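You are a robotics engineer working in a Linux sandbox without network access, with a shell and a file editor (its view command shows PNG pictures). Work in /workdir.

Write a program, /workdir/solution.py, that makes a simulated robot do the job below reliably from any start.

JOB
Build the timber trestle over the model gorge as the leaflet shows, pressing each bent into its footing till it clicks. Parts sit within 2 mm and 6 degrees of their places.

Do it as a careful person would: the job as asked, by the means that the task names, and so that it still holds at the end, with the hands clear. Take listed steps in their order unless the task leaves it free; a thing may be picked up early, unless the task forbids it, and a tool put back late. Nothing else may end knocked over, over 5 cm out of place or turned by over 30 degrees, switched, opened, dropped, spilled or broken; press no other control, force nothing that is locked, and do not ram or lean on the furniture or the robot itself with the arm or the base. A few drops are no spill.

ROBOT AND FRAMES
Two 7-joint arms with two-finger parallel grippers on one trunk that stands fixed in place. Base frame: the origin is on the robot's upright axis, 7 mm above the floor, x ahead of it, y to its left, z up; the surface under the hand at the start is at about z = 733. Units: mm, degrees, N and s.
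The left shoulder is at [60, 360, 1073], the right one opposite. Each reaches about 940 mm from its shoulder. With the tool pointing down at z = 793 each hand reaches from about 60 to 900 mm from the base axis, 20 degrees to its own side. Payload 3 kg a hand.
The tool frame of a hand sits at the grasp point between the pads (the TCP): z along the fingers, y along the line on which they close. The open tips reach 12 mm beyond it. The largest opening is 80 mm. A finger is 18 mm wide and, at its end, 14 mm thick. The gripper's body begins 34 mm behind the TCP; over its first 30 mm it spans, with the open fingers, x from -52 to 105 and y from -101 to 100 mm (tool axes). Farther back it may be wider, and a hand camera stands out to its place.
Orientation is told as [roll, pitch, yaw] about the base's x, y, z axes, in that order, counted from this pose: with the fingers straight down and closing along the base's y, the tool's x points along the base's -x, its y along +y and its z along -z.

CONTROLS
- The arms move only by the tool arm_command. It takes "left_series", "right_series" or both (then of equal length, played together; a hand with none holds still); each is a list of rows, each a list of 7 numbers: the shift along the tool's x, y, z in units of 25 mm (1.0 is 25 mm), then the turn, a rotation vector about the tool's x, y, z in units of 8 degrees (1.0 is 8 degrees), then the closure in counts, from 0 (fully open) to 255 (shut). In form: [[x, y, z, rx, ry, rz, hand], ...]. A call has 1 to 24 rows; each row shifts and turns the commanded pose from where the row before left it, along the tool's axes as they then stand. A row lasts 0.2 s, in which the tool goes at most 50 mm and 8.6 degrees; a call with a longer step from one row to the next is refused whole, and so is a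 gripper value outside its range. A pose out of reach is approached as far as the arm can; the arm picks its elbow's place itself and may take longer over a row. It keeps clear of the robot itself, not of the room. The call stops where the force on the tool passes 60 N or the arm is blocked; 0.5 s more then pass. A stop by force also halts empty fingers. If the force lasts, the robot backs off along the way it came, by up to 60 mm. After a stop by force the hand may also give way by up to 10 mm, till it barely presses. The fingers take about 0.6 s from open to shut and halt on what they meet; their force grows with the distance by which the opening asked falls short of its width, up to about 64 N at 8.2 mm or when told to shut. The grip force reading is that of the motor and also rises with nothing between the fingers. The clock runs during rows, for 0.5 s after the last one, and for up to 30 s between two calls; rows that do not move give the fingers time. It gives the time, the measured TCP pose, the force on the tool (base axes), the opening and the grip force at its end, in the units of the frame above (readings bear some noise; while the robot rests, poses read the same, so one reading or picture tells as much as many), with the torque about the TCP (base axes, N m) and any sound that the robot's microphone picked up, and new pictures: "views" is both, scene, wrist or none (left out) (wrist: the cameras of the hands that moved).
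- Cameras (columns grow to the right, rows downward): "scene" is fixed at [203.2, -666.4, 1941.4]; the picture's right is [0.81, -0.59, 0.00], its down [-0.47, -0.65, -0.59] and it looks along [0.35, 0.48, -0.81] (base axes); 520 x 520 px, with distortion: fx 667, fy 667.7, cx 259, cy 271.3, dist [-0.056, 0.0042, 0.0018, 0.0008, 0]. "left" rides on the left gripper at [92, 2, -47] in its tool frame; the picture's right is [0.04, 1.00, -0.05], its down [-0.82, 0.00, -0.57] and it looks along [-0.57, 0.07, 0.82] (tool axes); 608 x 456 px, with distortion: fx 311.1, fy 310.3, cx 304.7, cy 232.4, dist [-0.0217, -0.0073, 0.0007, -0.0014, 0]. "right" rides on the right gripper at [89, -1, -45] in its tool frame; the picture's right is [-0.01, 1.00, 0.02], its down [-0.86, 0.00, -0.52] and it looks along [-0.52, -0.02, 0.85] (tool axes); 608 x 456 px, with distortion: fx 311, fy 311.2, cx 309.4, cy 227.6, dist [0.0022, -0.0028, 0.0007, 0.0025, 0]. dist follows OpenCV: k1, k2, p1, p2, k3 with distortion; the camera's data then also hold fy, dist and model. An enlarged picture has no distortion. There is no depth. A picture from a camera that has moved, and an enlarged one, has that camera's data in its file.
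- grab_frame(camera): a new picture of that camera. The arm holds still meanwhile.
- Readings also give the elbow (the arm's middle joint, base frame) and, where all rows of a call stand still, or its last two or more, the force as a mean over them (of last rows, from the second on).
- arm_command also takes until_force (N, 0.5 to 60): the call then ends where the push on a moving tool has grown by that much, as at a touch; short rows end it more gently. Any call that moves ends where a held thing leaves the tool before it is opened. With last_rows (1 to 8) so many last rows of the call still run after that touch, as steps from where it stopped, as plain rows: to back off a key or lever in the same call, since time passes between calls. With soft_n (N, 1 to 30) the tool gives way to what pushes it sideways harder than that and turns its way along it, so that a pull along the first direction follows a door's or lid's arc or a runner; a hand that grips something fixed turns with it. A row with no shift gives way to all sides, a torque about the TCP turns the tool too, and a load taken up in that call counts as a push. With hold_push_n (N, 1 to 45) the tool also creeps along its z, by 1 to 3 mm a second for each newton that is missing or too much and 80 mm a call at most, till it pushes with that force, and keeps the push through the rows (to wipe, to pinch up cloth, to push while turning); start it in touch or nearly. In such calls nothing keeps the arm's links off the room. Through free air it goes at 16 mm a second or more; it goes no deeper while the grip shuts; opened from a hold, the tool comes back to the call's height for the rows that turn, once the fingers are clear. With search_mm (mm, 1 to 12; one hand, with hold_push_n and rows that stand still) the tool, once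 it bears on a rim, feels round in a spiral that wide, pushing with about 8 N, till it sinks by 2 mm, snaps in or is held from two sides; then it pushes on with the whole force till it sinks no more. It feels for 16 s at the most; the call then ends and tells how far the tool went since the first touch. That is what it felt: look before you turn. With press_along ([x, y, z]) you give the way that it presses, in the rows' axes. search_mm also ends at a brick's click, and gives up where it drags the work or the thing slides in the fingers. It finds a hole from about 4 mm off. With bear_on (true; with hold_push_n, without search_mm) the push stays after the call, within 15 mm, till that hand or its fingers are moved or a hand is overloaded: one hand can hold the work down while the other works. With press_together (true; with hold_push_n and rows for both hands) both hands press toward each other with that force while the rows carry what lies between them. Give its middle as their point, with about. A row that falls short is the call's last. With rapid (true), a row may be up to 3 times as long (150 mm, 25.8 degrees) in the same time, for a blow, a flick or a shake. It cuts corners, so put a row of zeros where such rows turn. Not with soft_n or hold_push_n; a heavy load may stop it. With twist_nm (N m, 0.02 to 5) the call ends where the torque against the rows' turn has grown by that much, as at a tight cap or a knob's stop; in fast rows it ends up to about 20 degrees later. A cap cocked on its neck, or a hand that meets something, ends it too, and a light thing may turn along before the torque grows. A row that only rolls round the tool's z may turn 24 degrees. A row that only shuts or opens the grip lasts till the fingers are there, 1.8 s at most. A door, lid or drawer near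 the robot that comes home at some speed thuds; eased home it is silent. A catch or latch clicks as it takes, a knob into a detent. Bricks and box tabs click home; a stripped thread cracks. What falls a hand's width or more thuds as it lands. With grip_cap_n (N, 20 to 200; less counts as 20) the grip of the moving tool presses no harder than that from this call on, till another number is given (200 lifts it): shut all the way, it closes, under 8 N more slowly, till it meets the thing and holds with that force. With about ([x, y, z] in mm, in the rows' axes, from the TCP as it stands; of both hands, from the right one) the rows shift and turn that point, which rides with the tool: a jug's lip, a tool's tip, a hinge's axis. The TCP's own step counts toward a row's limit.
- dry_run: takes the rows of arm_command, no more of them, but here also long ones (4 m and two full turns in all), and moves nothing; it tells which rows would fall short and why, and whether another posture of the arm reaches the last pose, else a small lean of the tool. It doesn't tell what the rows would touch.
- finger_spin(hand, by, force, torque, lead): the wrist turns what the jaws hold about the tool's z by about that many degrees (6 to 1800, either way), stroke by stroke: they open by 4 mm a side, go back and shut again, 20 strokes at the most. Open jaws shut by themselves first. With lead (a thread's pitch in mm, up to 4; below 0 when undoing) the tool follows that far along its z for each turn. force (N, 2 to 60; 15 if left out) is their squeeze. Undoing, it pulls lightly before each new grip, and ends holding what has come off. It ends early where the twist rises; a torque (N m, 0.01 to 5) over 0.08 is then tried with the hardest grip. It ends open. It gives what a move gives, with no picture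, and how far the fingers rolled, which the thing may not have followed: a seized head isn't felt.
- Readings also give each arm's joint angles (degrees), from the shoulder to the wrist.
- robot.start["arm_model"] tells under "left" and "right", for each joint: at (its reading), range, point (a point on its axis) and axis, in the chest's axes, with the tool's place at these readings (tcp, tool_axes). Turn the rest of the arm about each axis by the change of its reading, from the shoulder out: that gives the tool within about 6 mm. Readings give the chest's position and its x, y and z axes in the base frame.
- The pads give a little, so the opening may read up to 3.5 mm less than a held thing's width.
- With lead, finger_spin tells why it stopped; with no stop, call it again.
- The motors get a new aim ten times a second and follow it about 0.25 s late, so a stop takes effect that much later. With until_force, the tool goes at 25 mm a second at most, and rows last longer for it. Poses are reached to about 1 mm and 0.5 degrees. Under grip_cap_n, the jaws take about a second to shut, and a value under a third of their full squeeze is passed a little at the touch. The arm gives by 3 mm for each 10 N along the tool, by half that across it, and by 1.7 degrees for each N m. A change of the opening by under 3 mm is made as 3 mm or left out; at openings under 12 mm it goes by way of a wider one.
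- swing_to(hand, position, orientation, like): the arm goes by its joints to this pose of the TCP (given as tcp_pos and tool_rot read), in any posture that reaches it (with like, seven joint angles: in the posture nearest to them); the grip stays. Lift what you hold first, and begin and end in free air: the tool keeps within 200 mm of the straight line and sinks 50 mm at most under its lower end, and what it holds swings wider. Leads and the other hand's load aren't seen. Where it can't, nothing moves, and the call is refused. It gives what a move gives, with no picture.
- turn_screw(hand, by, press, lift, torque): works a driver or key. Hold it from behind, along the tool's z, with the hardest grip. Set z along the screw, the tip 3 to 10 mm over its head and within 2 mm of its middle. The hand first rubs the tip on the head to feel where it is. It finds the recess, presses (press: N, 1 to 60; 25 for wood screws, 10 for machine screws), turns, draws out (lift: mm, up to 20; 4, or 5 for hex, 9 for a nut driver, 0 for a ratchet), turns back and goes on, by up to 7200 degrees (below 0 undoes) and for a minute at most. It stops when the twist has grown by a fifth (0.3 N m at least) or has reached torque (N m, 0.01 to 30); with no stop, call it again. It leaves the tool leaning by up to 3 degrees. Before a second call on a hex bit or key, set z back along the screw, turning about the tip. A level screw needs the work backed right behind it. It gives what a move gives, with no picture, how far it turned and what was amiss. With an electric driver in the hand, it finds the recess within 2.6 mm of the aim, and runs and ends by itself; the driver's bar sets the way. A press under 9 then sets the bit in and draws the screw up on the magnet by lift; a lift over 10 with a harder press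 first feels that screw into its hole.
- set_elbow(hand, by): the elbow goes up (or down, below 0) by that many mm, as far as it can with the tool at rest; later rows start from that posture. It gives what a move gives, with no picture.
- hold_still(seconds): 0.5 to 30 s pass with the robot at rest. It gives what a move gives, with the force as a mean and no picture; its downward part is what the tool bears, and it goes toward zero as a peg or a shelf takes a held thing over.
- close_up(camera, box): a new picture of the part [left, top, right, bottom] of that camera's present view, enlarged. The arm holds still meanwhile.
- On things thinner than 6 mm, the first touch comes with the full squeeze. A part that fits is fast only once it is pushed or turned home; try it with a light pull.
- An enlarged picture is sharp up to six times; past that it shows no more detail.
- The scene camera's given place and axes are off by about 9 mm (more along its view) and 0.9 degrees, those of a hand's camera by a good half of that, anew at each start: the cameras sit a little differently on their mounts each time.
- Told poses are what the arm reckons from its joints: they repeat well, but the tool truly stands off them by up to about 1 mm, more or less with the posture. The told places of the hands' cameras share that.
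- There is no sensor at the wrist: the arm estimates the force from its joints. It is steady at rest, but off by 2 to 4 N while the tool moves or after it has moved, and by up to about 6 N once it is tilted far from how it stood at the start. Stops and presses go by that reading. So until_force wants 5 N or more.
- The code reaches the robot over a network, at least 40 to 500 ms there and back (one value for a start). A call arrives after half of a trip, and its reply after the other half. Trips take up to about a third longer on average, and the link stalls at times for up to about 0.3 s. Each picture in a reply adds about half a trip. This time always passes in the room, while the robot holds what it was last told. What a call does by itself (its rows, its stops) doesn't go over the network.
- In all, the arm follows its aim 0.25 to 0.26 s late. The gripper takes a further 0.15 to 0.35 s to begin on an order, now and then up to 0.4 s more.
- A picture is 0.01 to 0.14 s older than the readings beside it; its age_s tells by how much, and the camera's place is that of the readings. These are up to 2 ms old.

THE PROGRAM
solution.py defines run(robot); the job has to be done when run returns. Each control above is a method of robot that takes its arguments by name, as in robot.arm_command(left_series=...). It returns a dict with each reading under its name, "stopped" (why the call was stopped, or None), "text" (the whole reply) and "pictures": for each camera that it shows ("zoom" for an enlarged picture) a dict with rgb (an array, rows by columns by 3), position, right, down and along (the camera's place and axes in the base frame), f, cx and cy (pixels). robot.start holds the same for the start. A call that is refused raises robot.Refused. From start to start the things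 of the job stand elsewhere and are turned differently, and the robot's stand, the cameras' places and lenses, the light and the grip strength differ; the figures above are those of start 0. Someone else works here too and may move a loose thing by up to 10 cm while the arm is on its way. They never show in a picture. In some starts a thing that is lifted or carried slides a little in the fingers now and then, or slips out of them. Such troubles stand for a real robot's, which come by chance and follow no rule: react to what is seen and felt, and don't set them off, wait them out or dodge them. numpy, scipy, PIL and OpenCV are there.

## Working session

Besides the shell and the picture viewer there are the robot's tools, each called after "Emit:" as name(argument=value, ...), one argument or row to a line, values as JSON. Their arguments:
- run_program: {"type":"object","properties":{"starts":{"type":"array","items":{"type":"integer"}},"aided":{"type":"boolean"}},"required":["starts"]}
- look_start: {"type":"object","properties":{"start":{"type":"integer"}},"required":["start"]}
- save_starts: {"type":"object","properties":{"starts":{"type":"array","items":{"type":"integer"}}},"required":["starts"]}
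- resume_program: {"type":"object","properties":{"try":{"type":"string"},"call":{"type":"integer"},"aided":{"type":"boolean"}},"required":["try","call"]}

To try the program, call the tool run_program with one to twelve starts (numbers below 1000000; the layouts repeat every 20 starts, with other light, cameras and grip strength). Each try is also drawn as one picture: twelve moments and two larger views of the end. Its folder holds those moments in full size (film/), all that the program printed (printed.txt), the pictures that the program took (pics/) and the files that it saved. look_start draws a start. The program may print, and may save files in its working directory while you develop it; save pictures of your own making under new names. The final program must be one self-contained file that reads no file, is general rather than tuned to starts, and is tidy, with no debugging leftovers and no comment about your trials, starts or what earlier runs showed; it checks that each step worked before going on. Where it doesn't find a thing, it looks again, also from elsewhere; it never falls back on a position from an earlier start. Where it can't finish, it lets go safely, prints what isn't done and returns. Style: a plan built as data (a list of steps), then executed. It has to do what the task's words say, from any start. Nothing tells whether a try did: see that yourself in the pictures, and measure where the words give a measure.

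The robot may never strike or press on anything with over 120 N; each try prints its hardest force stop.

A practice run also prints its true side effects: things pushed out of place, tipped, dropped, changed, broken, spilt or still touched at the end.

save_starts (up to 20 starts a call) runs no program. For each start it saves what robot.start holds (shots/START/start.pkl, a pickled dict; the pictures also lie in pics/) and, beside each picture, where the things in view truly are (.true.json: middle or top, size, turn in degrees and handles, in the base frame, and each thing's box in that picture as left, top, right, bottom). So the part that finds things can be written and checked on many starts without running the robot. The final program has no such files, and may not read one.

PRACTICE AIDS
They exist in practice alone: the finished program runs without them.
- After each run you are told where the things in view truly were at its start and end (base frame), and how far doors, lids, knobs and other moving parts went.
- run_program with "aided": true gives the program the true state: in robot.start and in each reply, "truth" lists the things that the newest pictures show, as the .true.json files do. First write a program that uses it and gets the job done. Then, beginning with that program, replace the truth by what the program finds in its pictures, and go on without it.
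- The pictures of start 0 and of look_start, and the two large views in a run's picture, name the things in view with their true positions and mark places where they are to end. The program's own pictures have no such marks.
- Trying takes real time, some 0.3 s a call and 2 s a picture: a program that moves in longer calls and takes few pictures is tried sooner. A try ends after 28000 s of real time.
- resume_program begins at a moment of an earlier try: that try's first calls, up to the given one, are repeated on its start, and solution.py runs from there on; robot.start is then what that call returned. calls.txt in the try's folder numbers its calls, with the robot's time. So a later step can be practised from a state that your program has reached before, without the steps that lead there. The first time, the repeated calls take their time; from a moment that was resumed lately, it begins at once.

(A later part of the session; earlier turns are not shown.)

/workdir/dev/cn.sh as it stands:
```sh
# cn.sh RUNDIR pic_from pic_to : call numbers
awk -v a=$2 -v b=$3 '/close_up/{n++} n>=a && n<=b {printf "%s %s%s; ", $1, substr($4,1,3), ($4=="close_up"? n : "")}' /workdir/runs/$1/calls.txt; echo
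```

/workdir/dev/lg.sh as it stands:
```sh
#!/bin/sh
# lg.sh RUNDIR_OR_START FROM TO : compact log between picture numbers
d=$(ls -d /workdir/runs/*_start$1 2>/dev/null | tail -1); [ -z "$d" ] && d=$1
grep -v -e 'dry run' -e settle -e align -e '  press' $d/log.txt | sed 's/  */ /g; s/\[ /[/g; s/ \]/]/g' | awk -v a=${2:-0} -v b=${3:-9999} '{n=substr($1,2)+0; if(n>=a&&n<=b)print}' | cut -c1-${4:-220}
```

Emit:
run_program(
  starts=[140,141,142,143,144,145,146,147,148,149],
)

```text
start 140: the program ran to its end; ended at 1547 s after 887 calls; force stops 0; side effects: none; picture: runs/057_start140/film.png
truly, at the start (base frame, mm): stone abutment middle [792.0, -232.0, 755.0], turned -142.0 degrees; fire barrel platform middle [490.0, -77.0, 742.0], turned -86.0 degrees; stone abutment middle [872.0, -280.0, 742.0], turned -152.0 degrees; fire barrel platform middle [536.0, -210.0, 742.0], turned -104.0 degrees; stringer span middle [631.0, -225.0, 752.0], turned -84.0 degrees; stringer span middle [685.0, -220.0, 752.0], turned -84.0 degrees; stringer span middle [739.0, -215.0, 752.0], turned -84.0 degrees; bridge track middle [635.0, 5.0, 758.0], turned -84.0 degrees; short trestle bent middle [598.0, 295.0, 765.0], turned 85.0 degrees; medium trestle bent middle [712.0, 248.0, 775.0], turned 93.0 degrees; tall trestle bent middle [621.0, 201.0, 781.0], turned 93.0 degrees; medium trestle bent middle [713.0, 301.0, 775.0], turned 83.0 degrees; short trestle bent middle [615.0, 228.0, 765.0], turned 96.0 degrees; contact cleaner can middle [635.0, 453.0, 798.0], turned -47.0 degrees; model gorge middle [713.0, 13.0, 779.0], turned -84.0 degrees; trestle board middle [692.0, 11.0, 743.0], turned -84.0 degrees
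truly, at the end (base frame, mm): stone abutment middle [701.0, 141.0, 816.0], turned -85.0 degrees; fire barrel platform middle [745.0, -32.0, 834.0], turned -84.0 degrees; stone abutment middle [726.0, -118.0, 816.0], turned -85.0 degrees; fire barrel platform middle [682.0, 56.0, 834.0], turned -84.0 degrees; stringer span middle [704.0, 104.0, 830.0], turned -85.0 degrees; stringer span middle [714.0, 11.0, 830.0], turned -84.0 degrees; stringer span middle [723.0, -82.0, 830.0], turned -84.0 degrees; bridge track middle [713.0, 11.0, 837.0], turned -84.0 degrees; short trestle bent middle [704.0, 105.0, 808.0], turned 95.0 degrees; medium trestle bent middle [709.0, 58.0, 799.0], turned 96.0 degrees; tall trestle bent middle [713.0, 12.0, 793.0], turned 95.0 degrees; medium trestle bent middle [718.0, -35.0, 799.0], turned 96.0 degrees; short trestle bent middle [722.0, -81.0, 808.0], turned 96.0 degrees; contact cleaner can middle [635.0, 453.0, 798.0], turned -47.0 degrees
Setback (fit the abutment on the right): it does not go in.
The trestle is built.

start 141: the program ran to its end; ended at 1355 s after 758 calls; force stops 0; side effects: none; picture: runs/057_start141/film.png
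truly, at the start (base frame, mm): stone abutment middle [809.0, -165.0, 758.0], turned -51.0 degrees; fire barrel platform middle [543.0, -233.0, 745.0], turned 103.0 degrees; stone abutment middle [773.0, -325.0, 758.0], turned -164.0 degrees; fire barrel platform middle [566.0, 64.0, 759.0], turned 85.0 degrees; stringer span middle [601.0, -282.0, 755.0], turned -90.0 degrees; stringer span middle [658.0, -282.0, 755.0], turned -90.0 degrees; stringer span middle [716.0, -281.0, 755.0], turned -90.0 degrees; bridge track middle [627.0, -39.0, 762.0], turned -90.0 degrees; short trestle bent middle [608.0, 225.0, 770.0], turned 87.0 degrees; medium trestle bent middle [761.0, 179.0, 780.0], turned 93.0 degrees; tall trestle bent middle [612.0, 176.0, 787.0], turned 85.0 degrees; medium trestle bent middle [742.0, 232.0, 780.0], turned 90.0 degrees; short trestle bent middle [628.0, 199.0, 770.0], turned -90.0 degrees; model gorge middle [711.0, -38.0, 784.0], turned -90.0 degrees; rail cleaner bottle middle [927.0, 252.0, 811.0], turned -93.0 degrees; trestle board middle [689.0, -38.0, 747.0], turned -90.0 degrees
truly, at the end (base frame, mm): stone abutment middle [713.0, -176.0, 824.0], turned -90.0 degrees; fire barrel platform middle [683.0, 12.0, 842.0], turned 90.0 degrees; stone abutment middle [711.0, 100.0, 824.0], turned -91.0 degrees; fire barrel platform middle [741.0, -87.0, 842.0], turned 90.0 degrees; stringer span middle [711.0, 61.0, 839.0], turned -90.0 degrees; stringer span middle [712.0, -38.0, 839.0], turned -90.0 degrees; stringer span middle [712.0, -137.0, 839.0], turned -90.0 degrees; bridge track middle [712.0, -37.0, 846.0], turned -90.0 degrees; short trestle bent middle [712.0, -137.0, 816.0], turned 90.0 degrees; medium trestle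 bent middle [711.0, 12.0, 806.0], turned 90.0 degrees; tall trestle bent middle [712.0, -38.0, 799.0], turned 90.0 degrees; medium trestle bent middle [712.0, -88.0, 806.0], turned 90.0 degrees; short trestle bent middle [711.0, 61.0, 816.0], turned -90.0 degrees
The trestle is built.

start 142: the program ran to its end; ended at 1384 s after 780 calls; force stops 0; side effects: none; picture: runs/057_start142/film.png
truly, at the start (base frame, mm): stone abutment middle [708.0, -310.0, 765.0], turned -70.0 degrees; fire barrel platform middle [538.0, 122.0, 766.0], turned -153.0 degrees; stone abutment middle [808.0, -241.0, 751.0], turned -136.0 degrees; fire barrel platform middle [497.0, 2.0, 752.0], turned -9.0 degrees; stringer span middle [542.0, -246.0, 762.0], turned -92.0 degrees; stringer span middle [600.0, -249.0, 762.0], turned -92.0 degrees; stringer span middle [657.0, -251.0, 762.0], turned -92.0 degrees; bridge track middle [581.0, -6.0, 769.0], turned -93.0 degrees; short trestle bent middle [595.0, 275.0, 777.0], turned -92.0 degrees; medium trestle bent middle [706.0, 221.0, 786.0], turned 88.0 degrees; tall trestle bent middle [599.0, 166.0, 793.0], turned 104.0 degrees; medium trestle bent middle [690.0, 256.0, 786.0], turned 78.0 degrees; short trestle bent middle [599.0, 246.0, 777.0], turned 87.0 degrees; model gorge middle [663.0, -10.0, 791.0], turned -92.0 degrees; trestle board middle [642.0, -9.0, 753.0], turned -92.0 degrees
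truly, at the end (base frame, mm): stone abutment middle [670.0, 128.0, 830.0], turned -93.0 degrees; fire barrel platform middle [638.0, 42.0, 849.0], turned 178.0 degrees; stone abutment middle [658.0, -146.0, 830.0], turned -92.0 degrees; fire barrel platform middle [691.0, -60.0, 849.0], turned -3.0 degrees; stringer span middle [668.0, 90.0, 845.0], turned -92.0 degrees; stringer span middle [664.0, -9.0, 845.0], turned -93.0 degrees; stringer span middle [659.0, -108.0, 845.0], turned -93.0 degrees; bridge track middle [664.0, -9.0, 852.0], turned -93.0 degrees; short trestle bent middle [668.0, 89.0, 822.0], turned -92.0 degrees; medium trestle bent middle [666.0, 40.0, 812.0], turned 87.0 degrees; tall trestle bent middle [664.0, -9.0, 805.0], turned 87.0 degrees; medium trestle bent middle [662.0, -58.0, 812.0], turned 87.0 degrees; short trestle bent middle [660.0, -108.0, 822.0], turned 87.0 degrees
Setback (clear the track in the middle): stopped in row 5 (right hand): the held thing left the tool; the commanded pose is now the measured one.
The trestle is built.

start 143: the program ran to its end; ended at 1577 s after 805 calls; force stops 0; side effects: none; picture: runs/057_start143/film.png
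truly, at the start (base frame, mm): stone abutment middle [735.0, -157.0, 762.0], turned 177.0 degrees; fire barrel platform middle [559.0, 205.0, 762.0], turned 55.0 degrees; stone abutment middle [787.0, -225.0, 749.0], turned -21.0 degrees; fire barrel platform middle [482.0, -263.0, 749.0], turned -34.0 degrees; stringer span middle [545.0, -289.0, 759.0], turned -93.0 degrees; stringer span middle [601.0, -293.0, 759.0], turned -93.0 degrees; stringer span middle [657.0, -296.0, 759.0], turned -93.0 degrees; bridge track middle [586.0, -55.0, 765.0], turned -93.0 degrees; short trestle bent middle [619.0, 206.0, 773.0], turned 82.0 degrees; medium trestle bent middle [715.0, 187.0, 782.0], turned 99.0 degrees; tall trestle bent middle [593.0, 153.0, 789.0], turned 95.0 degrees; medium trestle bent middle [698.0, 232.0, 782.0], turned 74.0 degrees; short trestle bent middle [602.0, 176.0, 773.0], turned 87.0 degrees; model gorge middle [667.0, -60.0, 787.0], turned -93.0 degrees; trestle board middle [646.0, -59.0, 750.0], turned -93.0 degrees
truly, at the end (base frame, mm): stone abutment middle [675.0, 74.0, 825.0], turned -93.0 degrees; fire barrel platform middle [642.0, -10.0, 843.0], turned 86.0 degrees; stone abutment middle [658.0, -194.0, 825.0], turned 87.0 degrees; fire barrel platform middle [692.0, -109.0, 843.0], turned -4.0 degrees; stringer span middle [673.0, 37.0, 840.0], turned -93.0 degrees; stringer span middle [667.0, -59.0, 840.0], turned -93.0 degrees; stringer span middle [661.0, -156.0, 840.0], turned -94.0 degrees; bridge track middle [667.0, -59.0, 847.0], turned -94.0 degrees; short trestle bent middle [673.0, 37.0, 817.0], turned 87.0 degrees; medium trestle bent middle [670.0, -11.0, 808.0], turned 87.0 degrees; tall trestle bent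 middle [667.0, -60.0, 801.0], turned 87.0 degrees; medium trestle bent middle [664.0, -108.0, 808.0], turned 87.0 degrees; short trestle bent middle [661.0, -156.0, 817.0], turned 87.0 degrees
The trestle is built.

start 144: the program ran to its end; ended at 1467 s after 819 calls; force stops 0; side effects: none; picture: runs/057_start144/film.png
truly, at the start (base frame, mm): stone abutment middle [734.0, -268.0, 763.0], turned 29.0 degrees; fire barrel platform middle [579.0, 274.0, 748.0], turned 154.0 degrees; stone abutment middle [776.0, -238.0, 750.0], turned -87.0 degrees; fire barrel platform middle [527.0, 14.0, 763.0], turned 137.0 degrees; stringer span middle [537.0, -302.0, 760.0], turned -94.0 degrees; stringer span middle [593.0, -306.0, 760.0], turned -94.0 degrees; stringer span middle [648.0, -310.0, 760.0], turned -94.0 degrees; bridge track middle [581.0, -69.0, 766.0], turned -94.0 degrees; short trestle bent middle [604.0, 220.0, 774.0], turned 90.0 degrees; medium trestle bent middle [710.0, 148.0, 783.0], turned 86.0 degrees; tall trestle bent middle [585.0, 98.0, 790.0], turned 94.0 degrees; medium trestle bent middle [709.0, 182.0, 783.0], turned 90.0 degrees; short trestle bent middle [600.0, 161.0, 774.0], turned 86.0 degrees; model gorge middle [662.0, -75.0, 788.0], turned -94.0 degrees; trestle board middle [641.0, -73.0, 751.0], turned -94.0 degrees; contact cleaner can middle [724.0, -536.0, 806.0], turned -139.0 degrees
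truly, at the end (base frame, mm): stone abutment middle [671.0, 59.0, 826.0], turned -94.0 degrees; fire barrel platform middle [686.0, -125.0, 844.0], turned -95.0 degrees; stone abutment middle [652.0, -208.0, 826.0], turned 87.0 degrees; fire barrel platform middle [637.0, -25.0, 844.0], turned 175.0 degrees; stringer span middle [669.0, 21.0, 840.0], turned -94.0 degrees; stringer span middle [662.0, -75.0, 840.0], turned -94.0 degrees; stringer span middle [655.0, -171.0, 840.0], turned -94.0 degrees; bridge track middle [662.0, -74.0, 847.0], turned -94.0 degrees; short trestle bent middle [669.0, 21.0, 818.0], turned 86.0 degrees; medium trestle bent middle [665.0, -27.0, 808.0], turned 86.0 degrees; tall trestle bent middle [662.0, -75.0, 802.0], turned 86.0 degrees; medium trestle bent middle [658.0, -123.0, 808.0], turned 86.0 degrees; short trestle bent middle [655.0, -171.0, 818.0], turned 86.0 degrees
The trestle is built.

start 145: the program ran to its end; ended at 1749 s after 828 calls; force stops 0; side effects: none; picture: runs/057_start145/film.png
truly, at the start (base frame, mm): stone abutment middle [704.0, -316.0, 743.0], turned 20.0 degrees; fire barrel platform middle [590.0, 9.0, 757.0], turned 7.0 degrees; stone abutment middle [774.0, -273.0, 757.0], turned 15.0 degrees; fire barrel platform middle [596.0, 131.0, 757.0], turned -120.0 degrees; stringer span middle [586.0, -204.0, 754.0], turned -96.0 degrees; stringer span middle [643.0, -210.0, 754.0], turned -96.0 degrees; stringer span middle [699.0, -217.0, 754.0], turned -96.0 degrees; bridge track middle [640.0, 32.0, 760.0], turned -96.0 degrees; short trestle bent middle [664.0, 282.0, 768.0], turned 97.0 degrees; medium trestle bent middle [785.0, 232.0, 778.0], turned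 86.0 degrees; tall trestle bent middle [663.0, 221.0, 785.0], turned 84.0 degrees; medium trestle bent middle [791.0, 277.0, 778.0], turned 77.0 degrees; short trestle bent middle [674.0, 250.0, 768.0], turned 77.0 degrees; rail cleaner bottle middle [882.0, -369.0, 810.0], turned 49.0 degrees; model gorge middle [722.0, 23.0, 782.0], turned -96.0 degrees; instant glue bottle middle [551.0, 485.0, 792.0], turned -102.0 degrees
truly, at the end (base frame, mm): stone abutment middle [707.0, -113.0, 821.0], turned 83.0 degrees; fire barrel platform middle [745.0, -29.0, 839.0], turned -96.0 degrees; stone abutment middle [737.0, 158.0, 821.0], turned 84.0 degrees; fire barrel platform middle [699.0, 74.0, 839.0], turned -97.0 degrees; stringer span middle [733.0, 120.0, 836.0], turned -96.0 degrees; stringer span middle [722.0, 23.0, 836.0], turned -96.0 degrees; stringer span middle [711.0, -75.0, 836.0], turned -96.0 degrees; bridge track middle [722.0, 23.0, 843.0], turned -96.0 degrees; short trestle bent middle [732.0, 120.0, 813.0], turned 84.0 degrees; medium trestle bent middle [716.0, -26.0, 803.0], turned 84.0 degrees; tall trestle bent middle [722.0, 22.0, 796.0], turned 84.0 degrees; medium trestle bent middle [727.0, 71.0, 803.0], turned 84.0 degrees; short trestle bent middle [711.0, -75.0, 813.0], turned 84.0 degrees; instant glue bottle middle [551.0, 485.0, 792.0], turned -102.0 degrees
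Setback (fit the platform on the left): it has slid too far in the fingers.
The trestle is built.

start 146: the program ran to its end; ended at 1535 s after 903 calls; force stops 0; side effects: none; picture: runs/057_start146/film.png
truly, at the start (base frame, mm): stone abutment middle [807.0, -339.0, 745.0], turned 160.0 degrees; fire barrel platform middle [552.0, 127.0, 746.0], turned -176.0 degrees; stone abutment middle [837.0, -251.0, 758.0], turned 161.0 degrees; fire barrel platform middle [561.0, -212.0, 746.0], turned 45.0 degrees; stringer span middle [650.0, -218.0, 755.0], turned -86.0 degrees; stringer span middle [704.0, -215.0, 755.0], turned -86.0 degrees; stringer span middle [757.0, -211.0, 755.0], turned -86.0 degrees; bridge track middle [660.0, 9.0, 761.0], turned -86.0 degrees; short trestle bent middle [621.0, 289.0, 769.0], turned 83.0 degrees; medium trestle bent middle [753.0, 234.0, 778.0], turned 94.0 degrees; tall trestle bent middle [650.0, 189.0, 785.0], turned 94.0 degrees; medium trestle bent middle [747.0, 295.0, 778.0], turned 100.0 degrees; short trestle bent middle [647.0, 231.0, 769.0], turned 94.0 degrees; model gorge middle [738.0, 15.0, 782.0], turned -86.0 degrees; trestle board middle [718.0, 13.0, 747.0], turned -86.0 degrees; instant glue bottle middle [932.0, -342.0, 795.0], turned 180.0 degrees
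truly, at the end (base frame, mm): stone abutment middle [747.0, -114.0, 819.0], turned -86.0 degrees; fire barrel platform middle [708.0, 58.0, 836.0], turned 93.0 degrees; fire barrel platform middle [768.0, -29.0, 836.0], turned 4.0 degrees; stringer span middle [731.0, 107.0, 833.0], turned -86.0 degrees; stringer span middle [737.0, 14.0, 833.0], turned -86.0 degrees; stringer span middle [744.0, -78.0, 833.0], turned -86.0 degrees; bridge track middle [737.0, 15.0, 840.0], turned -86.0 degrees; short trestle bent middle [731.0, 107.0, 811.0], turned 94.0 degrees; medium trestle bent middle [741.0, -32.0, 802.0], turned 94.0 degrees; tall trestle bent middle [737.0, 14.0, 796.0], turned 94.0 degrees; medium trestle bent middle [734.0, 61.0, 802.0], turned 94.0 degrees; short trestle bent middle [744.0, -78.0, 811.0], turned 94.0 degrees
Setback (fit the track in the middle): it slipped in the fingers.
Setback (fit the track in the middle): it did not come up with the fingers.
Setback (fit the platform on the left): it has slid too far in the fingers.
The trestle is built.

start 147: the program ran to its end; ended at 1820 s after 1004 calls; force stops 1, the hardest at 110 N; side effects: none; picture: runs/057_start147/film.png
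truly, at the start (base frame, mm): stone abutment middle [845.0, -278.0, 750.0], turned 130.0 degrees; fire barrel platform middle [650.0, 370.0, 751.0], turned -27.0 degrees; stone abutment middle [822.0, -73.0, 763.0], turned 123.0 degrees; fire barrel platform middle [566.0, 151.0, 751.0], turned 152.0 degrees; stringer span middle [657.0, -203.0, 761.0], turned -84.0 degrees; stringer span middle [711.0, -197.0, 761.0], turned -84.0 degrees; stringer span middle [765.0, -191.0, 761.0], turned -84.0 degrees; bridge track middle [658.0, 27.0, 766.0], turned -84.0 degrees; short trestle bent middle [613.0, 269.0, 774.0], turned 111.0 degrees; medium trestle bent middle [721.0, 267.0, 783.0], turned 104.0 degrees; tall trestle bent middle [637.0, 187.0, 790.0], turned 91.0 degrees; medium trestle bent middle [737.0, 303.0, 783.0], turned 96.0 degrees; short trestle bent middle [613.0, 233.0, 774.0], turned 93.0 degrees; rail cleaner bottle middle [732.0, 453.0, 818.0], turned -83.0 degrees; model gorge middle [736.0, 35.0, 788.0], turned -84.0 degrees; trestle board middle [715.0, 33.0, 752.0], turned -84.0 degrees
truly, at the end (base frame, mm): stone abutment middle [722.0, 165.0, 825.0], turned 96.0 degrees; fire barrel platform middle [768.0, -7.0, 842.0], turned -84.0 degrees; stone abutment middle [750.0, -92.0, 825.0], turned 96.0 degrees; fire barrel platform middle [705.0, 79.0, 842.0], turned -174.0 degrees; stringer span middle [726.0, 129.0, 839.0], turned -84.0 degrees; stringer span middle [746.0, -57.0, 839.0], turned -84.0 degrees; stringer span middle [736.0, 36.0, 839.0], turned -84.0 degrees; bridge track middle [736.0, 36.0, 846.0], turned -84.0 degrees; short trestle bent middle [726.0, 129.0, 817.0], turned 97.0 degrees; medium trestle bent middle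 [741.0, -10.0, 808.0], turned 96.0 degrees; tall trestle bent middle [736.0, 36.0, 801.0], turned 96.0 degrees; medium trestle bent middle [731.0, 83.0, 808.0], turned 96.0 degrees; short trestle bent middle [746.0, -56.0, 817.0], turned 96.0 degrees
Setback (fit the short bent on the right): it does not go in.
Setback (fit the stringer in the middle): it is no longer where it was.
Setback (fit the platform on the right): stopped in row 1 (left hand): the force on the tool passed its limit at 110 N (the readings are from after the stop); the commanded pose is now the measured one.
The trestle is built.

start 148: the program ran to its end; ended at 2285 s after 1055 calls; force stops 0; side effects: none; picture: runs/057_start148/film.png
truly, at the start (base frame, mm): stone abutment middle [817.0, -92.0, 756.0], turned 120.0 degrees; fire barrel platform middle [610.0, 225.0, 756.0], turned -142.0 degrees; stone abutment middle [847.0, -289.0, 744.0], turned -78.0 degrees; fire barrel platform middle [512.0, -67.0, 743.0], turned 104.0 degrees; stringer span middle [635.0, -197.0, 753.0], turned -89.0 degrees; stringer span middle [688.0, -196.0, 753.0], turned -89.0 degrees; stringer span middle [742.0, -196.0, 753.0], turned -89.0 degrees; bridge track middle [658.0, 30.0, 759.0], turned -89.0 degrees; short trestle bent middle [654.0, 310.0, 766.0], turned 87.0 degrees; medium trestle bent middle [769.0, 265.0, 776.0], turned -96.0 degrees; tall trestle bent middle [662.0, 193.0, 782.0], turned 103.0 degrees; medium trestle bent middle [772.0, 309.0, 776.0], turned 91.0 degrees; short trestle bent middle [653.0, 274.0, 766.0], turned 78.0 degrees
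truly, at the end (base frame, mm): stone abutment middle [737.0, -98.0, 817.0], turned 90.0 degrees; fire barrel platform middle [763.0, -15.0, 834.0], turned 180.0 degrees; stone abutment middle [734.0, 160.0, 817.0], turned 92.0 degrees; fire barrel platform middle [708.0, 77.0, 834.0], turned -180.0 degrees; stringer span middle [736.0, -62.0, 831.0], turned -89.0 degrees; stringer span middle [734.0, 124.0, 831.0], turned -89.0 degrees; stringer span middle [735.0, 31.0, 831.0], turned -90.0 degrees; bridge track middle [735.0, 31.0, 837.0], turned -89.0 degrees; short trestle bent middle [734.0, 123.0, 809.0], turned 90.0 degrees; medium trestle bent middle [736.0, -15.0, 800.0], turned -90.0 degrees; tall trestle bent middle [736.0, 31.0, 793.0], turned 90.0 degrees; medium trestle bent middle [735.0, 77.0, 800.0], turned 90.0 degrees; short trestle bent middle [737.0, -62.0, 809.0], turned 91.0 degrees
Setback (clear the track in the middle): stopped in row 6 (right hand): the held thing left the tool; the commanded pose is now the measured one.
Setback (fit the track in the middle): stopped in row 6 (left hand): the held thing left the tool; the commanded pose is now the measured one.
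Setback (fit the platform on the left): it has slid too far in the fingers.
Setback (fit the platform on the left): it is no longer where it was.
The trestle is built.

start 149: the program ran to its end; ended at 1426 s after 789 calls; force stops 0; side effects: none; picture: runs/057_start149/film.png
truly, at the start (base frame, mm): stone abutment middle [781.0, -195.0, 759.0], turned 23.0 degrees; fire barrel platform middle [520.0, 227.0, 746.0], turned -108.0 degrees; stone abutment middle [822.0, -353.0, 746.0], turned 134.0 degrees; fire barrel platform middle [523.0, -87.0, 746.0], turned -103.0 degrees; stringer span middle [579.0, -299.0, 756.0], turned -91.0 degrees; stringer span middle [635.0, -300.0, 756.0], turned -91.0 degrees; stringer span middle [691.0, -301.0, 756.0], turned -91.0 degrees; bridge track middle [609.0, -63.0, 763.0], turned -91.0 degrees; short trestle bent middle [614.0, 212.0, 770.0], turned 89.0 degrees; medium trestle bent middle [724.0, 162.0, 780.0], turned 89.0 degrees; tall trestle bent middle [626.0, 106.0, 787.0], turned 94.0 degrees; medium trestle bent middle [731.0, 234.0, 780.0], turned 105.0 degrees; short trestle bent middle [613.0, 168.0, 770.0], turned 89.0 degrees; model gorge middle [690.0, -64.0, 784.0], turned -91.0 degrees; trestle board middle [669.0, -64.0, 748.0], turned -91.0 degrees; contact cleaner can middle [870.0, 351.0, 802.0], turned 52.0 degrees
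truly, at the end (base frame, mm): stone abutment middle [688.0, -198.0, 823.0], turned 89.0 degrees; fire barrel platform middle [662.0, -15.0, 841.0], turned -91.0 degrees; fire barrel platform middle [718.0, -112.0, 841.0], turned -91.0 degrees; stringer span middle [691.0, 33.0, 837.0], turned -91.0 degrees; stringer span middle [690.0, -64.0, 837.0], turned -91.0 degrees; stringer span middle [689.0, -160.0, 837.0], turned -91.0 degrees; bridge track middle [690.0, -64.0, 844.0], turned -91.0 degrees; short trestle bent middle [691.0, 33.0, 815.0], turned 89.0 degrees; medium trestle bent middle [689.0, -112.0, 805.0], turned 89.0 degrees; tall trestle bent middle [690.0, -64.0, 799.0], turned 89.0 degrees; medium trestle bent middle [690.0, -15.0, 805.0], turned 89.0 degrees; short trestle bent middle [689.0, -160.0, 815.0], turned 89.0 degrees
Setback (fit the stringer on the right): it is no longer where it was.
The trestle is built.
```

```bash
cd /workdir; grep -n "110 N" runs/057_start147/log.txt | cut -c1-60; n=$(grep "110 N" runs/057_start147/log.txt | head -1 | sed 's/\[ *//; s/ .*//'); sh dev/lg.sh 147 $((n-12)) $((n+8)) 420
```

```text
578:[249 2339]    ** MOVE left stopped in row 1 (left hand):
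579:[249 2339] !! Setback (fit the platform on the right): s
[238 2252] in hand [-0.3 0.08 -0.23] [0.07 0.05 0.36] [1. 0.71] [62, 107] off [-0.12 -0.01 6.02] [0.03 -0.22 -0.2]
[238 2259] touch [0.19 -0.26 0.35] [-0.05 -0.15 -0.24] [0.7 0.5 -1.6] 0
[240 2263] in hand [0.11 -0. 0.28] [-0.44 -0.12 -0.5] [0.73 0.69] [46, 97] off [0.41 -0.17 0.04] [0.4 -0.24 0.32]
[240 2272] opened 16.8 16.6
[240 2276] opened 21.8 21.6
[240 2279] STEP check the platform on the left
[242 2283] CHECK [0.16 -0.28 0.11 -0.37 0.01 0.23] [0.79 0.74] [0.37 0.17 0.44] 0.91
[242 2283] STEP check the track in the middle
[242 2294] watcher [-346.07 -230.29 330.39] [22.85 -18.02 28.52]
[245 2302] CHECK [0.11 -0.47 -0.03 0.02 -0.06 0.01] [0.68 0.72 0.72] [0.11 0.04 0.19] 0.83
[245 2302] STEP fit the platform on the right
[248 2320] found platf[650, 370, 750]L0:0.86
[248 2324] GRASP platform left 11 from [650. 370. 750.] 0 [9. -5. 63.] [1. -10. 6.] 12 12 to [768. -7. 832.] 0
[249 2331] pregrasp 50 [0.1 -0.12 0.2 0.36 0.23 0.12] 0.93
[249 2339] ** MOVE left stopped in row 1 (left hand): the force on the tool passed its limit at 110 N (the readings are from after the stop); the commanded pose is now the measured one [652.3 370.9 761.5] [650.98 372.15 760.52] [9.12 -4.61 63.31] [0. 0.6 -1.4] 10.1 [13.6, 37.7, -13.2, 119.0, -5.0, 19.8, 71.4] []
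[249 2339] !! Setback (fit the platform on the right): stopped in row 1 (left hand): the force on the tool passed its limit at 110 N (the readings are from after the stop); the commanded pose is now the measured one.
[251 2350] board [-0.53 0.14 0.] 0.09 0.83
[254 2366] found platf[644, 378, 750]L0:0.90
[254 2370] GRASP platform left 10 from [644. 378. 750.] 0 [3. -10. 18.] [1. -10. 6.] 12 12 to [768. -7. 832.] 0
[255 2376] pregrasp 50 [-0.07 0.16 0.06 0.19 0.16 0.35] 0.94
[255 2386] closed [0.08 0.21 -0.14] 10.1 11.5 [0.4 -0.6 1.3]
[255 2397] watcher [-115.27 -333.79 284.08] [26.68 -8.97 65.36]
[257 2404] in hand [-0.08 0.19 -0.53] [0.24 -1.17 0.38] [0.91 0.8] [83, 57] off [0.11 -0.37 12.66] [0.09 -1.34 -0.46]
```

View /workdir/runs/057_start146/film.png

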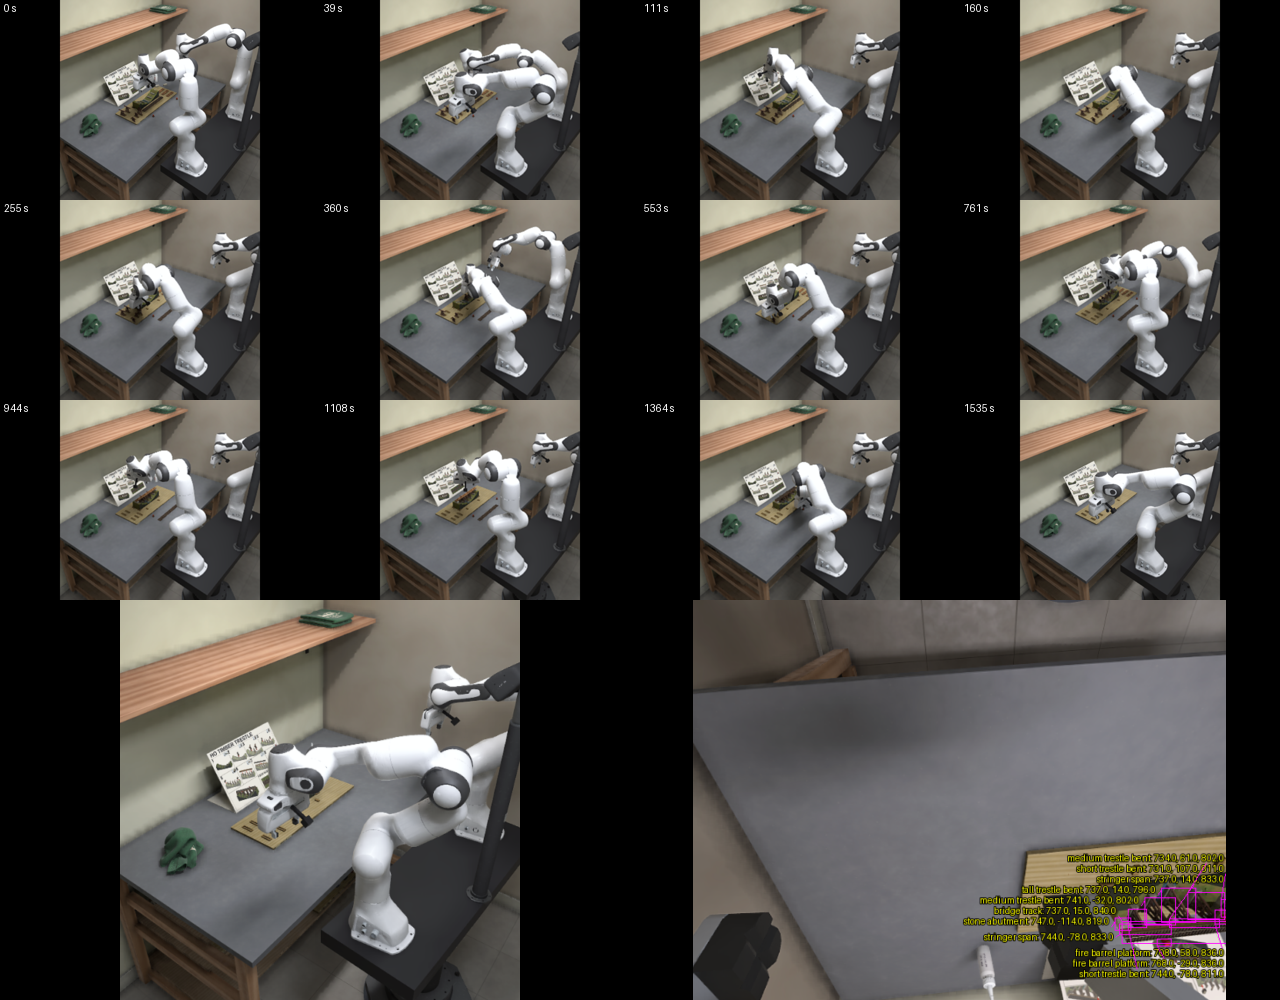

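```bash
cd /workdir && cat src/40_arm.py
```

```text
# ---------------------------------------------------------------- the arms

DOWN = pose(turn=np.diag([-1.0, 1.0, -1.0]))
PAD_MIDDLE = 3.0
WRIST_LENGTH, WRIST_OFFSET = 207.0, 88.0
FINGER_TIP = 11.8
FULL_OPENING = 80.0
HARDEST_PRESS = 50.0
PARK, PARK_POSTURE = (330, 470, 1070), [-27, -35, 0, 150, 0, 65, -27]


class Setback(Exception):
    """Something did not work; the step may be tried again."""


class Failure(Exception):
    """The job cannot be finished."""


def tool_pose(at, yaw=0.0, pitch=0.0, roll=0.0):
    return pose(at) @ turned(z=yaw) @ turned(y=pitch) @ turned(x=roll) @ DOWN


def tilt(tool):
    return lean(tool @ DOWN)


def finger_solids(opening):
    half = opening / 2
    finger = [block(18, 14.2, -5.5, FINGER_TIP, (0, half + 7.1)),
              np.array([ring(21, 9, -22, (0, half + 21)), ring(18, 7, -5.5, (0, half + 11))]),
              block(21, 14.5, -34, -22, (0, half + 18.3))]
    return [solid * (1, side, 1) for solid in finger for side in (-1, 1)]


def body_solids(mount):
    """The gripper's body, the box on its back, the camera, and the wrist."""
    return [block(42, 204, -125, -34), block(62, 70, -110, -75), block(24, 40, -82, -43, (-41, 0)),
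            apply(mount, block(30, 30, -35, 0)), drum(90, 90, -160, -110, 8), drum(60, 60, -290, -160, 8)]


class Arm:
    """One arm. at: its measured tool pose; aim: the commanded one; wound: how far its upper arm is twisted."""

    def __init__(self, robot, name, clicks):
        self.robot, self.name, self.clicks = robot, name, clicks
        self.side = 1 if name == "left" else -1
        start = robot.start
        self.shoulder = np.add(start["chest position"], start["arm_model"][name]["point"][0])
        self.park = tool_pose(np.multiply(PARK, (1, self.side, 1)))
        self.note(start)
        self.aim, self.closure = self.at, 0
        self.frame = View(start["pictures"][name])
        self.told_mount = inverse(self.at) @ self.frame.told
        self.correction, self.grey = np.eye(4), None

    @property
    def mount(self):
        return self.told_mount @ self.correction

    @property
    def empty(self):
        """Whether the fingers, told to shut, have met."""
        return self.opening < 1.5

    def note(self, reply):
        roll, pitch, yaw = reply[f"{self.name}_tool_rot"]
        self.at = tool_pose(reply[f"{self.name}_tcp_pos"], yaw, pitch, roll)
        self.opening = reply[f"{self.name}_width"]
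        self.force = np.array(reply[f"{self.name}_force"])
        self.wound = abs(reply[f"{self.name}_joint angles"][2])

    def call(self, control, **arguments):
        """Use one of the robot's controls, and listen for clicks."""
        try:
            reply = getattr(self.robot, control)(**arguments)
        except self.robot.Refused as refusal:
            raise Setback(refusal) from refusal
        self.clicks += [line for line in reply["text"].splitlines()
                        if line.startswith("heard") and ("snap" in line or "click" in line)]
        return reply

    # What it can reach

    def effort(self, tools, most=712):
        """The price of tool poses by the posture that they need; infinite out of reach."""
        x, y, z = np.moveaxis(np.einsum("...i,...ij->...j", self.shoulder - tools[..., :3, 3], tools[..., :3, :3]), -1, 0)
        stretch = np.hypot(np.hypot(x, y) - WRIST_OFFSET, z + WRIST_LENGTH)
        last_joint = (self.side * np.degrees(np.arctan2(y, x)) + 225) % 360 - 225
        slant = np.degrees(np.arccos(np.clip(-tools[..., 2, 2], -1, 1)))
        price = (0.2 * slant + 0.3 * np.maximum(slant - 45, 0) + 0.025 * np.abs(last_joint)
                 + 0.15 * np.maximum(stretch - 670, 0) + np.maximum(stretch - 704, 0))
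        return np.where((stretch > 260) & (stretch < most) & (np.abs(last_joint + 45) < 152) & (slant < 72), price, np.inf)

    def reaches(self, tool):
        return self.effort(tool, 697) < np.inf

    def retreats(self, point):
        """Ever longer shifts that bring the point towards the arm."""
        return np.outer(np.arange(0, 400, 25), unit((self.shoulder - point) * (1, 1, 0)) + (0, 0, 0.15))

    def attitude(self, T):
        """The tool's tilt vector and its yaw, the latter on the branch that the last joint can turn to."""
        axis = np.cross((0, 0, -1), T[:3, 2])
        tipped = unit(axis) * tilt(T)
        x, y, _ = T[:3, 3] - self.shoulder
        bearing = np.degrees(np.arctan2(y, x))
        yaw = heading(turned(*-tipped) @ T @ DOWN)
        return np.array([*tipped[:2], bearing + self.side * ((self.side * (yaw - bearing) + 225) % 360 - 225)])

    def line(self, A, B, step=45.0):
        """Poses after A up to B, each a row's length from the one before."""
        a, b = (np.r_[T[:3, 3], self.attitude(T)] for T in (A, B))
        count = int(max(np.linalg.norm((b - a)[:3]) / step, (np.linalg.norm((b - a)[3:5]) + abs(b[5] - a[5])) / 8)) + 1
        return [pose(v[:3]) @ turned(*v[3:5]) @ turned(z=v[5]) @ DOWN for v in np.linspace(a, b, count + 1)[1:]]

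    def path(self, *targets, step=45.0):
        return [T for A, B in itertools.pairwise([self.aim, *targets]) for T in self.line(A, B, step)]

    def series(self, poses):
        steps = [inverse(A) @ B for A, B in itertools.pairwise([self.aim, *poses])]
        return {f"{self.name}_series": [[*(T[:3, 3] / 25).tolist(), *(spin_of(T) / 8).tolist(), self.closure] for T in steps]}

    def can_follow(self, *targets):
        """Asks the robot whether the arm gets through these poses."""
        lines = [self.line(A, B) for A, B in itertools.pairwise([self.aim, *targets])]
        stride = sum(map(len, lines)) // (24 - len(lines)) + 1
        poses = [T for line in lines for T in line[::-stride][::-1]]
        with suppress(Setback):
            return "fall short" not in self.call("dry_run", **self.series(poses))["text"]
        return False

    # Moving

    def follow(self, poses, **options):
        """Go through the poses, a row each. False if it was to go until a touch, and that ended it."""
        for first in range(0, len(poses), 24):
            some = poses[first:first + 24]
            reply = self.call("arm_command", **self.series(some), **options)
            self.note(reply)
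            rested = len(some) > 3 and some[-4] is some[-1]
            behind = rested and np.any(np.greater(gap(self.at, some[-1]), (2.5, 1.2)))
            cut_short = reply["stopped"] or "out of reach" in reply["text"]
            self.aim = self.at if cut_short or behind else some[-1]
            if reply["stopped"] and "until_force" in options:
                return False
            if cut_short:
                raise Setback(reply["stopped"] or f"the {self.name} arm fell short")
        return True

    def go(self, *targets, step=45.0, rest=0, **options):
        """Go through the targets; with rows of rest, ease into the last one."""
        poses = [self.aim, *self.path(*targets, step=step)]
        if rest:
            poses[-1:] = [*(between(*poses[-2:], share) for share in (0.55, 0.85)), *poses[-1:] * (rest + 1)]
        return self.follow(poses[1:], **options)

    def unwind(self):
        """Go to the parking place by the joints, into the posture with the elbow on top."""
        place = self.park[:3, 3].tolist()
        self.note(self.call("swing_to", hand=self.name, position=place, orientation=[0, 0, 0], like=PARK_POSTURE))
        self.aim = self.at

    def settle(self, target):
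        """Come down to the target, and allow for the lag that the joints' friction leaves."""
        above = shift(z=4) @ target
        for _ in range(3):
            if not self.follow([*self.line(self.aim, above, 5), above, *self.line(above, target, 1.1), target], until_force=20):
                self.go(shift(z=30) @ self.aim, step=10)
                raise Setback("the hand met something")
            distance, angle = gap(self.at, target)
            say('     settle', self.at[:3, 3] - target[:3, 3], round(angle, 2))
            self.aim = between(target, self.at, 1.0 if distance > 1 else 0.5)
            if distance < 0.8 and angle < 0.6:
                return

    def lower(self, target, force, beyond=12.0):
        """Go straight down through the target until the force has grown by that much. True if it did."""
        height = self.aim[2, 3] - target[2, 3]
        heights = np.linspace(height, -beyond, int(np.clip(height + beyond, 2, 24)))
        if self.follow([shift(z=z) @ target for z in heights], until_force=force):
            return False
        self.aim = shift(z=self.at[2, 3] - target[2, 3]) @ target
        return True

    def press(self, target):
        """Touch the target and press ever harder until something clicks, or starts to give way.

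        The arm's sideways give is steered out, by the force across and by how far the tool strays from the target.
        """
        free = self.force
        if not self.lower(target, 6, 16):
            return
        touch = self.aim
        way = 0.32 * unit((self.shoulder - target[:3, 3]) * (1, 1, 0)) - (0, 0, 1)
        for _ in range(14):
            force, stray = self.force - free, (self.at - target)[:3, 3]
            say('     press', stray, force)
            if self.clicks or force[2] > HARDEST_PRESS or np.any(np.abs(stray) > (3.5, 2.5, 5)):
                break
            deeper = pose(3.5 * way + (force / 4 - stray) * (1, 1, 0)) @ self.aim
            self.follow([between(self.aim, deeper, 0.5), deeper])
        self.go(touch, step=6)

    def move_fingers(self, opening):
        self.set_opening(opening)
        self.follow([self.aim] * 3)

    def set_opening(self, opening):
        """Takes effect with the next move."""
        self.closure = round(255 * (1 - min(opening, FULL_OPENING) / FULL_OPENING))

    # Looking

    def facing(self, target, distance, yaw, pitch, roll):
        """The tool pose of that attitude in which the camera faces the target from that distance."""
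        turn = tool_pose((0, 0, 0), yaw, pitch, roll)
        return pose(target - apply(turn @ self.mount @ turned(x=6), (0, 0, distance))) @ turn

    def view_poses(self, eye, target):
        """The tool poses in reach that put the camera at the eye, facing the target; the handiest first."""
        along = unit(target - eye)
        right = unit(np.cross((1, 0, 0), along))
        facing = pose(eye, np.c_[right, np.cross(along, right), along])
        poses = [facing @ turned(z=roll) @ turned(x=-6) @ inverse(self.mount) for roll in range(0, 360, 10)]
        yaw = self.attitude(self.aim)[2]
        return sorted((T for T in poses if self.reaches(T) and tilt(T) < 45),
                      key=lambda T: tilt(T) + 0.2 * abs(self.attitude(T)[2] - yaw))

    def shoot(self, points=None, margin=8.0):
        """A picture, enlarged as far as the points with a margin in mm still fit in."""
        size = self.frame.size.astype(float)
        middle, extent = size / 2, size
        if points is not None:
            local = apply(inverse(self.at @ self.mount), points)
            pixels = np.clip(self.frame.flat(local), 0, size)
            needed = np.ptp(pixels, axis=0) + 2 * margin * self.frame.f / max(local[:, 2].mean(), 50)
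            extent = size * np.clip((needed / size).max(), 1 / 6, 1)
            middle = np.clip((pixels.min(0) + pixels.max(0)) / 2, extent / 2, size - extent / 2)
        box = np.r_[middle - extent / 2, middle + extent / 2].round().astype(int).tolist()
        view = View(self.call("close_up", camera=self.name, box=box)["pictures"]["zoom"], self.correction, self.grey)
        self.at = view.told @ inverse(self.told_mount)
        view.covers.append((Shape(finger_solids(self.opening), drawn=0), self.at, 1.0))
        return view
```

```bash
cd /workdir && for s in 146 149; do tail -8 runs/057_start$s/log.txt | cut -c1-330; tail -3 runs/057_start$s/calls.txt; done; sed -n 570,580p runs/057_start147/log.txt | cut -c1-200; sh dev/cn.sh 057_start147 248 250; ls runs/057_start147
```

```text
[229 2013] STEP check the platform on the left
[229 2020]    watcher [-363.24 -197.95  326.37] [ 24.42 -20.98  24.  ]
[231 2024]      align [ 0.28  0.01  0.59 -0.    0.05  0.2 ] 0.61 2985
[231 2024]      align [-0.37 -0.39  0.29 -0.09  0.    0.13] 0.67 2817
[231 2025]    CHECK [ 0.21 -0.17  0.11  0.12  0.16 -1.13] [0.85 0.84] [0.24 0.15 1.15] 0.9
[231 2025] !! The trestle is built.
[231 2033]      unwind left [ 329.  469. 1072.] [ -4. -51. -16. 160. -14.  70.  -9.] [-23. -49.   1. 161.   1.  68. -23.] None []
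[231 2033] cpu 214.461109309 MB 334 most wound [43.4, 41.3]
901 1529.4 s dry_run
902 1533.5 s arm_command
903 1534.9 s swing_to
[197 1878]    CHECK [-0.01 -0.52  0.01 -0.   -0.   -0.  ] [0.63 0.73 0.92] [0.39 0.48 0.07] 0.85
[197 1878] STEP check the platform on the left
[197 1886]    watcher [-304.08 -188.57  300.12] [ 24.68 -22.19  40.06]
[199 1890]      align [ 0.83 -0.58 -0.01 -0.06  0.02 -0.13] 0.55 2539
[199 1891]      align [ 0.01  0.16  0.13 -0.02 -0.09  0.  ] 0.63 2693
[199 1893]    CHECK [-0.32 -0.21  0.31  0.15  0.09 -0.32] [0.58 0.77] [0.38 0.34 0.36] 0.91
[199 1893] !! The trestle is built.
[199 1901] cpu 231.865409774 MB 340 most wound [51.9, 43.3]
787 1421.2 s arm_command
788 1421.4 s dry_run
789 1426.4 s arm_command
[245 2300]      align [-0.18 -0.19 -0.09 -0.02  0.04 -0.07] 0.64 2290
[245 2302]    CHECK [ 0.11 -0.47 -0.03  0.02 -0.06  0.01] [0.68 0.72 0.72] [0.11 0.04 0.19] 0.83
[245 2302] STEP fit the platform on the right
[248 2320]    found platf[650, 370, 750]L0:0.86
[248 2324]   GRASP platform left 11  from [650. 370. 750.] 0 [ 9. -5. 63.] [  1. -10.   6.] 12 12 to [768.  -7. 832.] 0
[249 2331]    pregrasp 50 [ 0.1  -0.12  0.2   0.36  0.23  0.12] 0.93
[249 2335]      settle [-0.67 -0.26 -0.42] 0.41
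[249 2336]      settle [0.33 0.44 0.08] 0.23
[249 2339]    ** MOVE left stopped in row 1 (left hand): the force on the tool passed its limit at 110 N (the readings are from after the stop); the commanded pose is now the measured one  [652.3 370.
[249 2339] !! Setback (fit the platform on the right): stopped in row 1 (left hand): the force on the tool passed its limit at 110 N (the readings are from after the stop); the commanded pose is now t
[251 2350]    board [-0.53  0.14  0.  ] 0.09 0.83
922 clo248; 923 dry; 924 dry; 925 arm; 926 arm; 927 clo249; 928 arm; 929 arm; 930 arm; 931 arm; 932 arm; 933 dry; 934 arm; 935 clo250; 936 dry; 937 arm; 
calls.txt
film
film.png
log.pkl
log.txt
pics
printed.txt
solution.py
```

```bash
cd /workdir && sed -n 1,140p src/70_survey.py
```

```text
# ---------------------------------------------------------------- the plan

@dataclass
class Step:
    """An action on a part whose place is given in the gorge's frame. There it sinks `depth` into a slot or over a peg.

    beside: the checks of the parts that it comes to lie on or against.
    """
    action: str
    part: str
    place: tuple
    depth: float
    beside: tuple = ()

    def __str__(self):
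        y = round(self.place[1])
        return f"{self.action} the {self.part} {'on the left' if y > 0 else 'on the right' if y < 0 else 'in the middle'}"


def make_plan(barrels):
    """The leaflet's steps; barrels are the (x, y) at which its view from above shows them.

    Before them, loose parts that the growing trestle would shut in are moved clear. Each bent is pressed home. Each
    other part is checked, and again before something is fitted on or beside it. The stringers are set a hair apart.
    """
    bents = [
        Step("fit", "tall bent", (0, 0, 12), 4.5),
        *[Step("fit", "medium bent", (0, y, 26), 4.5) for y in (-50, 50)],
        *[Step("fit", "short bent", (0, y, 46), 4.5) for y in (-100, 100)],
    ]
    abutments = [Step("fit", "abutment", (0, y, 66), 4.5) for y in (139, -139)]
    stringers = [Step("fit", "stringer", (0, y, 84), 3.5) for y in (100.1, -0.2, -100.3)]
    track = [Step("fit", "track", (0, 0, 93), 3.0)]
    platforms = [Step("fit", "platform", (x, y, 84), 3.5) for x, y in barrels]
    plan = [step for bent in bents for step in (bent, replace(bent, action="press"))]
    for below, layer in itertools.pairwise([[], abutments, stringers, track, platforms]):
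        for k, fit in enumerate(layer):
            fit.beside = tuple(replace(other, action="check") for other in below + layer[:k]
                               if abs(other.place[1] - fit.place[1]) < 110)
            plan += [*[check for check in fit.beside if check != plan[-1]], fit, replace(fit, action="check")]
    clearing = [replace(layer[-1], action="clear") for layer in (track, abutments, stringers, platforms)]
    return [*clearing, *plan, *plan[-1].beside]


# ---------------------------------------------------------------- measuring the gorge and the cameras

@dataclass
class Sighting:
    """The pose of a gorge of the usual scale in a camera, and the pose of that camera as it was told."""
    arm: Arm
    told: np.ndarray
    seen_as: np.ndarray
    weight: float


def reconcile(sightings, arms):
    """The gorge's pose and scale that agree best with the sightings. Corrects the cameras' mounts to match."""
    first = sightings[0].told @ sightings[0].seen_as
    pivot = np.array([0, 0, 35])

    def unpack(values):
        return (pose(first[:3, 3] + values[:3]) @ turned(z=heading(first) + values[3]), USUAL_SCALE + values[4] / 100,
                {arm: nudged(np.eye(4), six) for arm, six in zip(arms, values[5:].reshape(2, 6))})

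    def misfits(values):
        at, scale, corrections = unpack(values)
        rows = [values[4:] / np.r_[3, [3, 3, 8, 0.5, 0.5, 0.5] * 2]]
        for one in sightings:
            expected = inverse(one.told @ corrections[one.arm]) @ at
            offset = apply(one.seen_as, pivot * USUAL_SCALE) * scale / USUAL_SCALE - apply(expected, pivot * scale)
            turn = spin_of(one.seen_as[:3, :3] @ expected[:3, :3].T)
            rows.append(one.weight * np.r_[offset, turn] / (0.35, 0.35, 0.7, 0.25, 0.25, 0.08))
        return np.concatenate(rows)

    at, scale, corrections = unpack(least_squares(misfits, np.zeros(17), loss="soft_l1", f_scale=1.5).x)
    for arm in arms:
        arm.correction = corrections[arm]
    return at, scale


def spot_gorge(view, middle, half, yaws, slack):
    """The pose in which a gorge of the usual scale fits the picture best, and its score."""
    shape = gorge_shape(USUAL_SCALE)
    ray = unit(middle - view.at[:3, 3])
    places = np.concatenate([grid(middle + depth * ray, (*half[:2], 0), 1.5 * slack)
                             for depth in np.arange(-half[2], half[2] + 1, 5 * slack)])
    grass = view.likeness(*COLOURS["grass"])
    green = cv2.blur(grass, (round(view.f / 6),) * 2)
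    guesses = Search(shape, USUAL_SCALE * GRASS, [view], [grass]).find(
        [turned(z=yaw) for yaw in yaws], places[view.read(green, places) > 0.2], slack, (1.5, 1.5, 3, 0.2, 0.2, 0.6))
    fits = [fit_pose(shape, [view], guess, (2.5, 2.5, 5, 0.7, 0.7, 1), (2.5, 2, 1.5, 1, 0.7, 0.5), tries=6)
            for guess in guesses]
    return max(((at, fit.score) for at, fit in fits), key=lambda found: found[1], default=(None, 0))


def spot_barrels(view, leaflet):
    """The end (x, y) of each medium bent that is red in the leaflet's view from above; None if that is unclear."""
    ends = [[(x, y) for x in (-29, 29)] for y in (50, -50)]
    redness = view.tones(2.0)[..., 1]
    red = np.array([[view.read(redness, apply(leaflet @ PLAN_VIEW, PLAN_SCALE * grid((x, y, 0), (6, 6, 0), 1))).max()
                     for x, y in pair] for pair in ends])
    return [pair[k] for pair, k in zip(ends, red.argmax(1))] if np.ptp(red, axis=1).min() > 0.15 else None


# ---------------------------------------------------------------- looking round

# The left hand's views, which the right one mirrors. For calibrating: the y on the gorge that the camera faces,
# and the tool's yaw, pitch and roll. For surveying: where the camera stands and what it faces, in the gorge's frame.
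CALIBRATION_VIEWS = ((30, -45, 14, 0), (-100, 0, 0, 0), (30, 0, -10, -22), (30, 40, -15, 0), (180, 0, 0, 0),
                     (30, 0, 0, 0), (30, -20, 10, 15))
SURVEY_VIEWS = (((-190, 90, 370), (-30, 170, 0)), ((-170, 340, 370), (-30, 250, 0)), ((60, 260, 370), (0, 150, 0)))


class Surveyor:
    """Moves the hands through free air and finds out where things are."""

    def __init__(self, robot):
        self.clicks = []
        self.left, self.right = self.arms = [Arm(robot, name, self.clicks) for name in ("left", "right")]
        self.busy = set(self.arms)
        self.site = None
        self.sightings = []

    def other(self, arm):
        return self.left if arm is self.right else self.right

    def route(self, arm, target, load=None, but=None):
        """The corners of a way up, across and down that clears everything, also with a load (points, tool axes).

        It goes across as high as its higher end if the arm can do that. None if the arm has no way.
        """
        needed = min(arm.aim[2, 3], target[2, 3])
        if self.site:
            points = np.r_[finger_points(round(arm.opening)), body_points(arm), np.zeros((1, 3)) if load is None else load]
            relief = self.site.relief(but)
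            np.maximum(np.maximum(relief.heights, self.site.clutter.heights), self.site.point(0, 0, 76)[2], relief.heights)
            needed = max(needed, *(T[2, 3] + 12 - relief.clearance(apply(T, points), 7) for T in arm.line(arm.aim, target, 10)))
        for height in (max(needed, arm.aim[2, 3], target[2, 3]), needed + 40, needed):
            corners = [*(shift(z=height - T[2, 3]) @ T for T in (arm.aim, target) if height - T[2, 3] > 1), target]
            hands = (apply(T, body_points(arm)) for T in arm.path(*corners))
```

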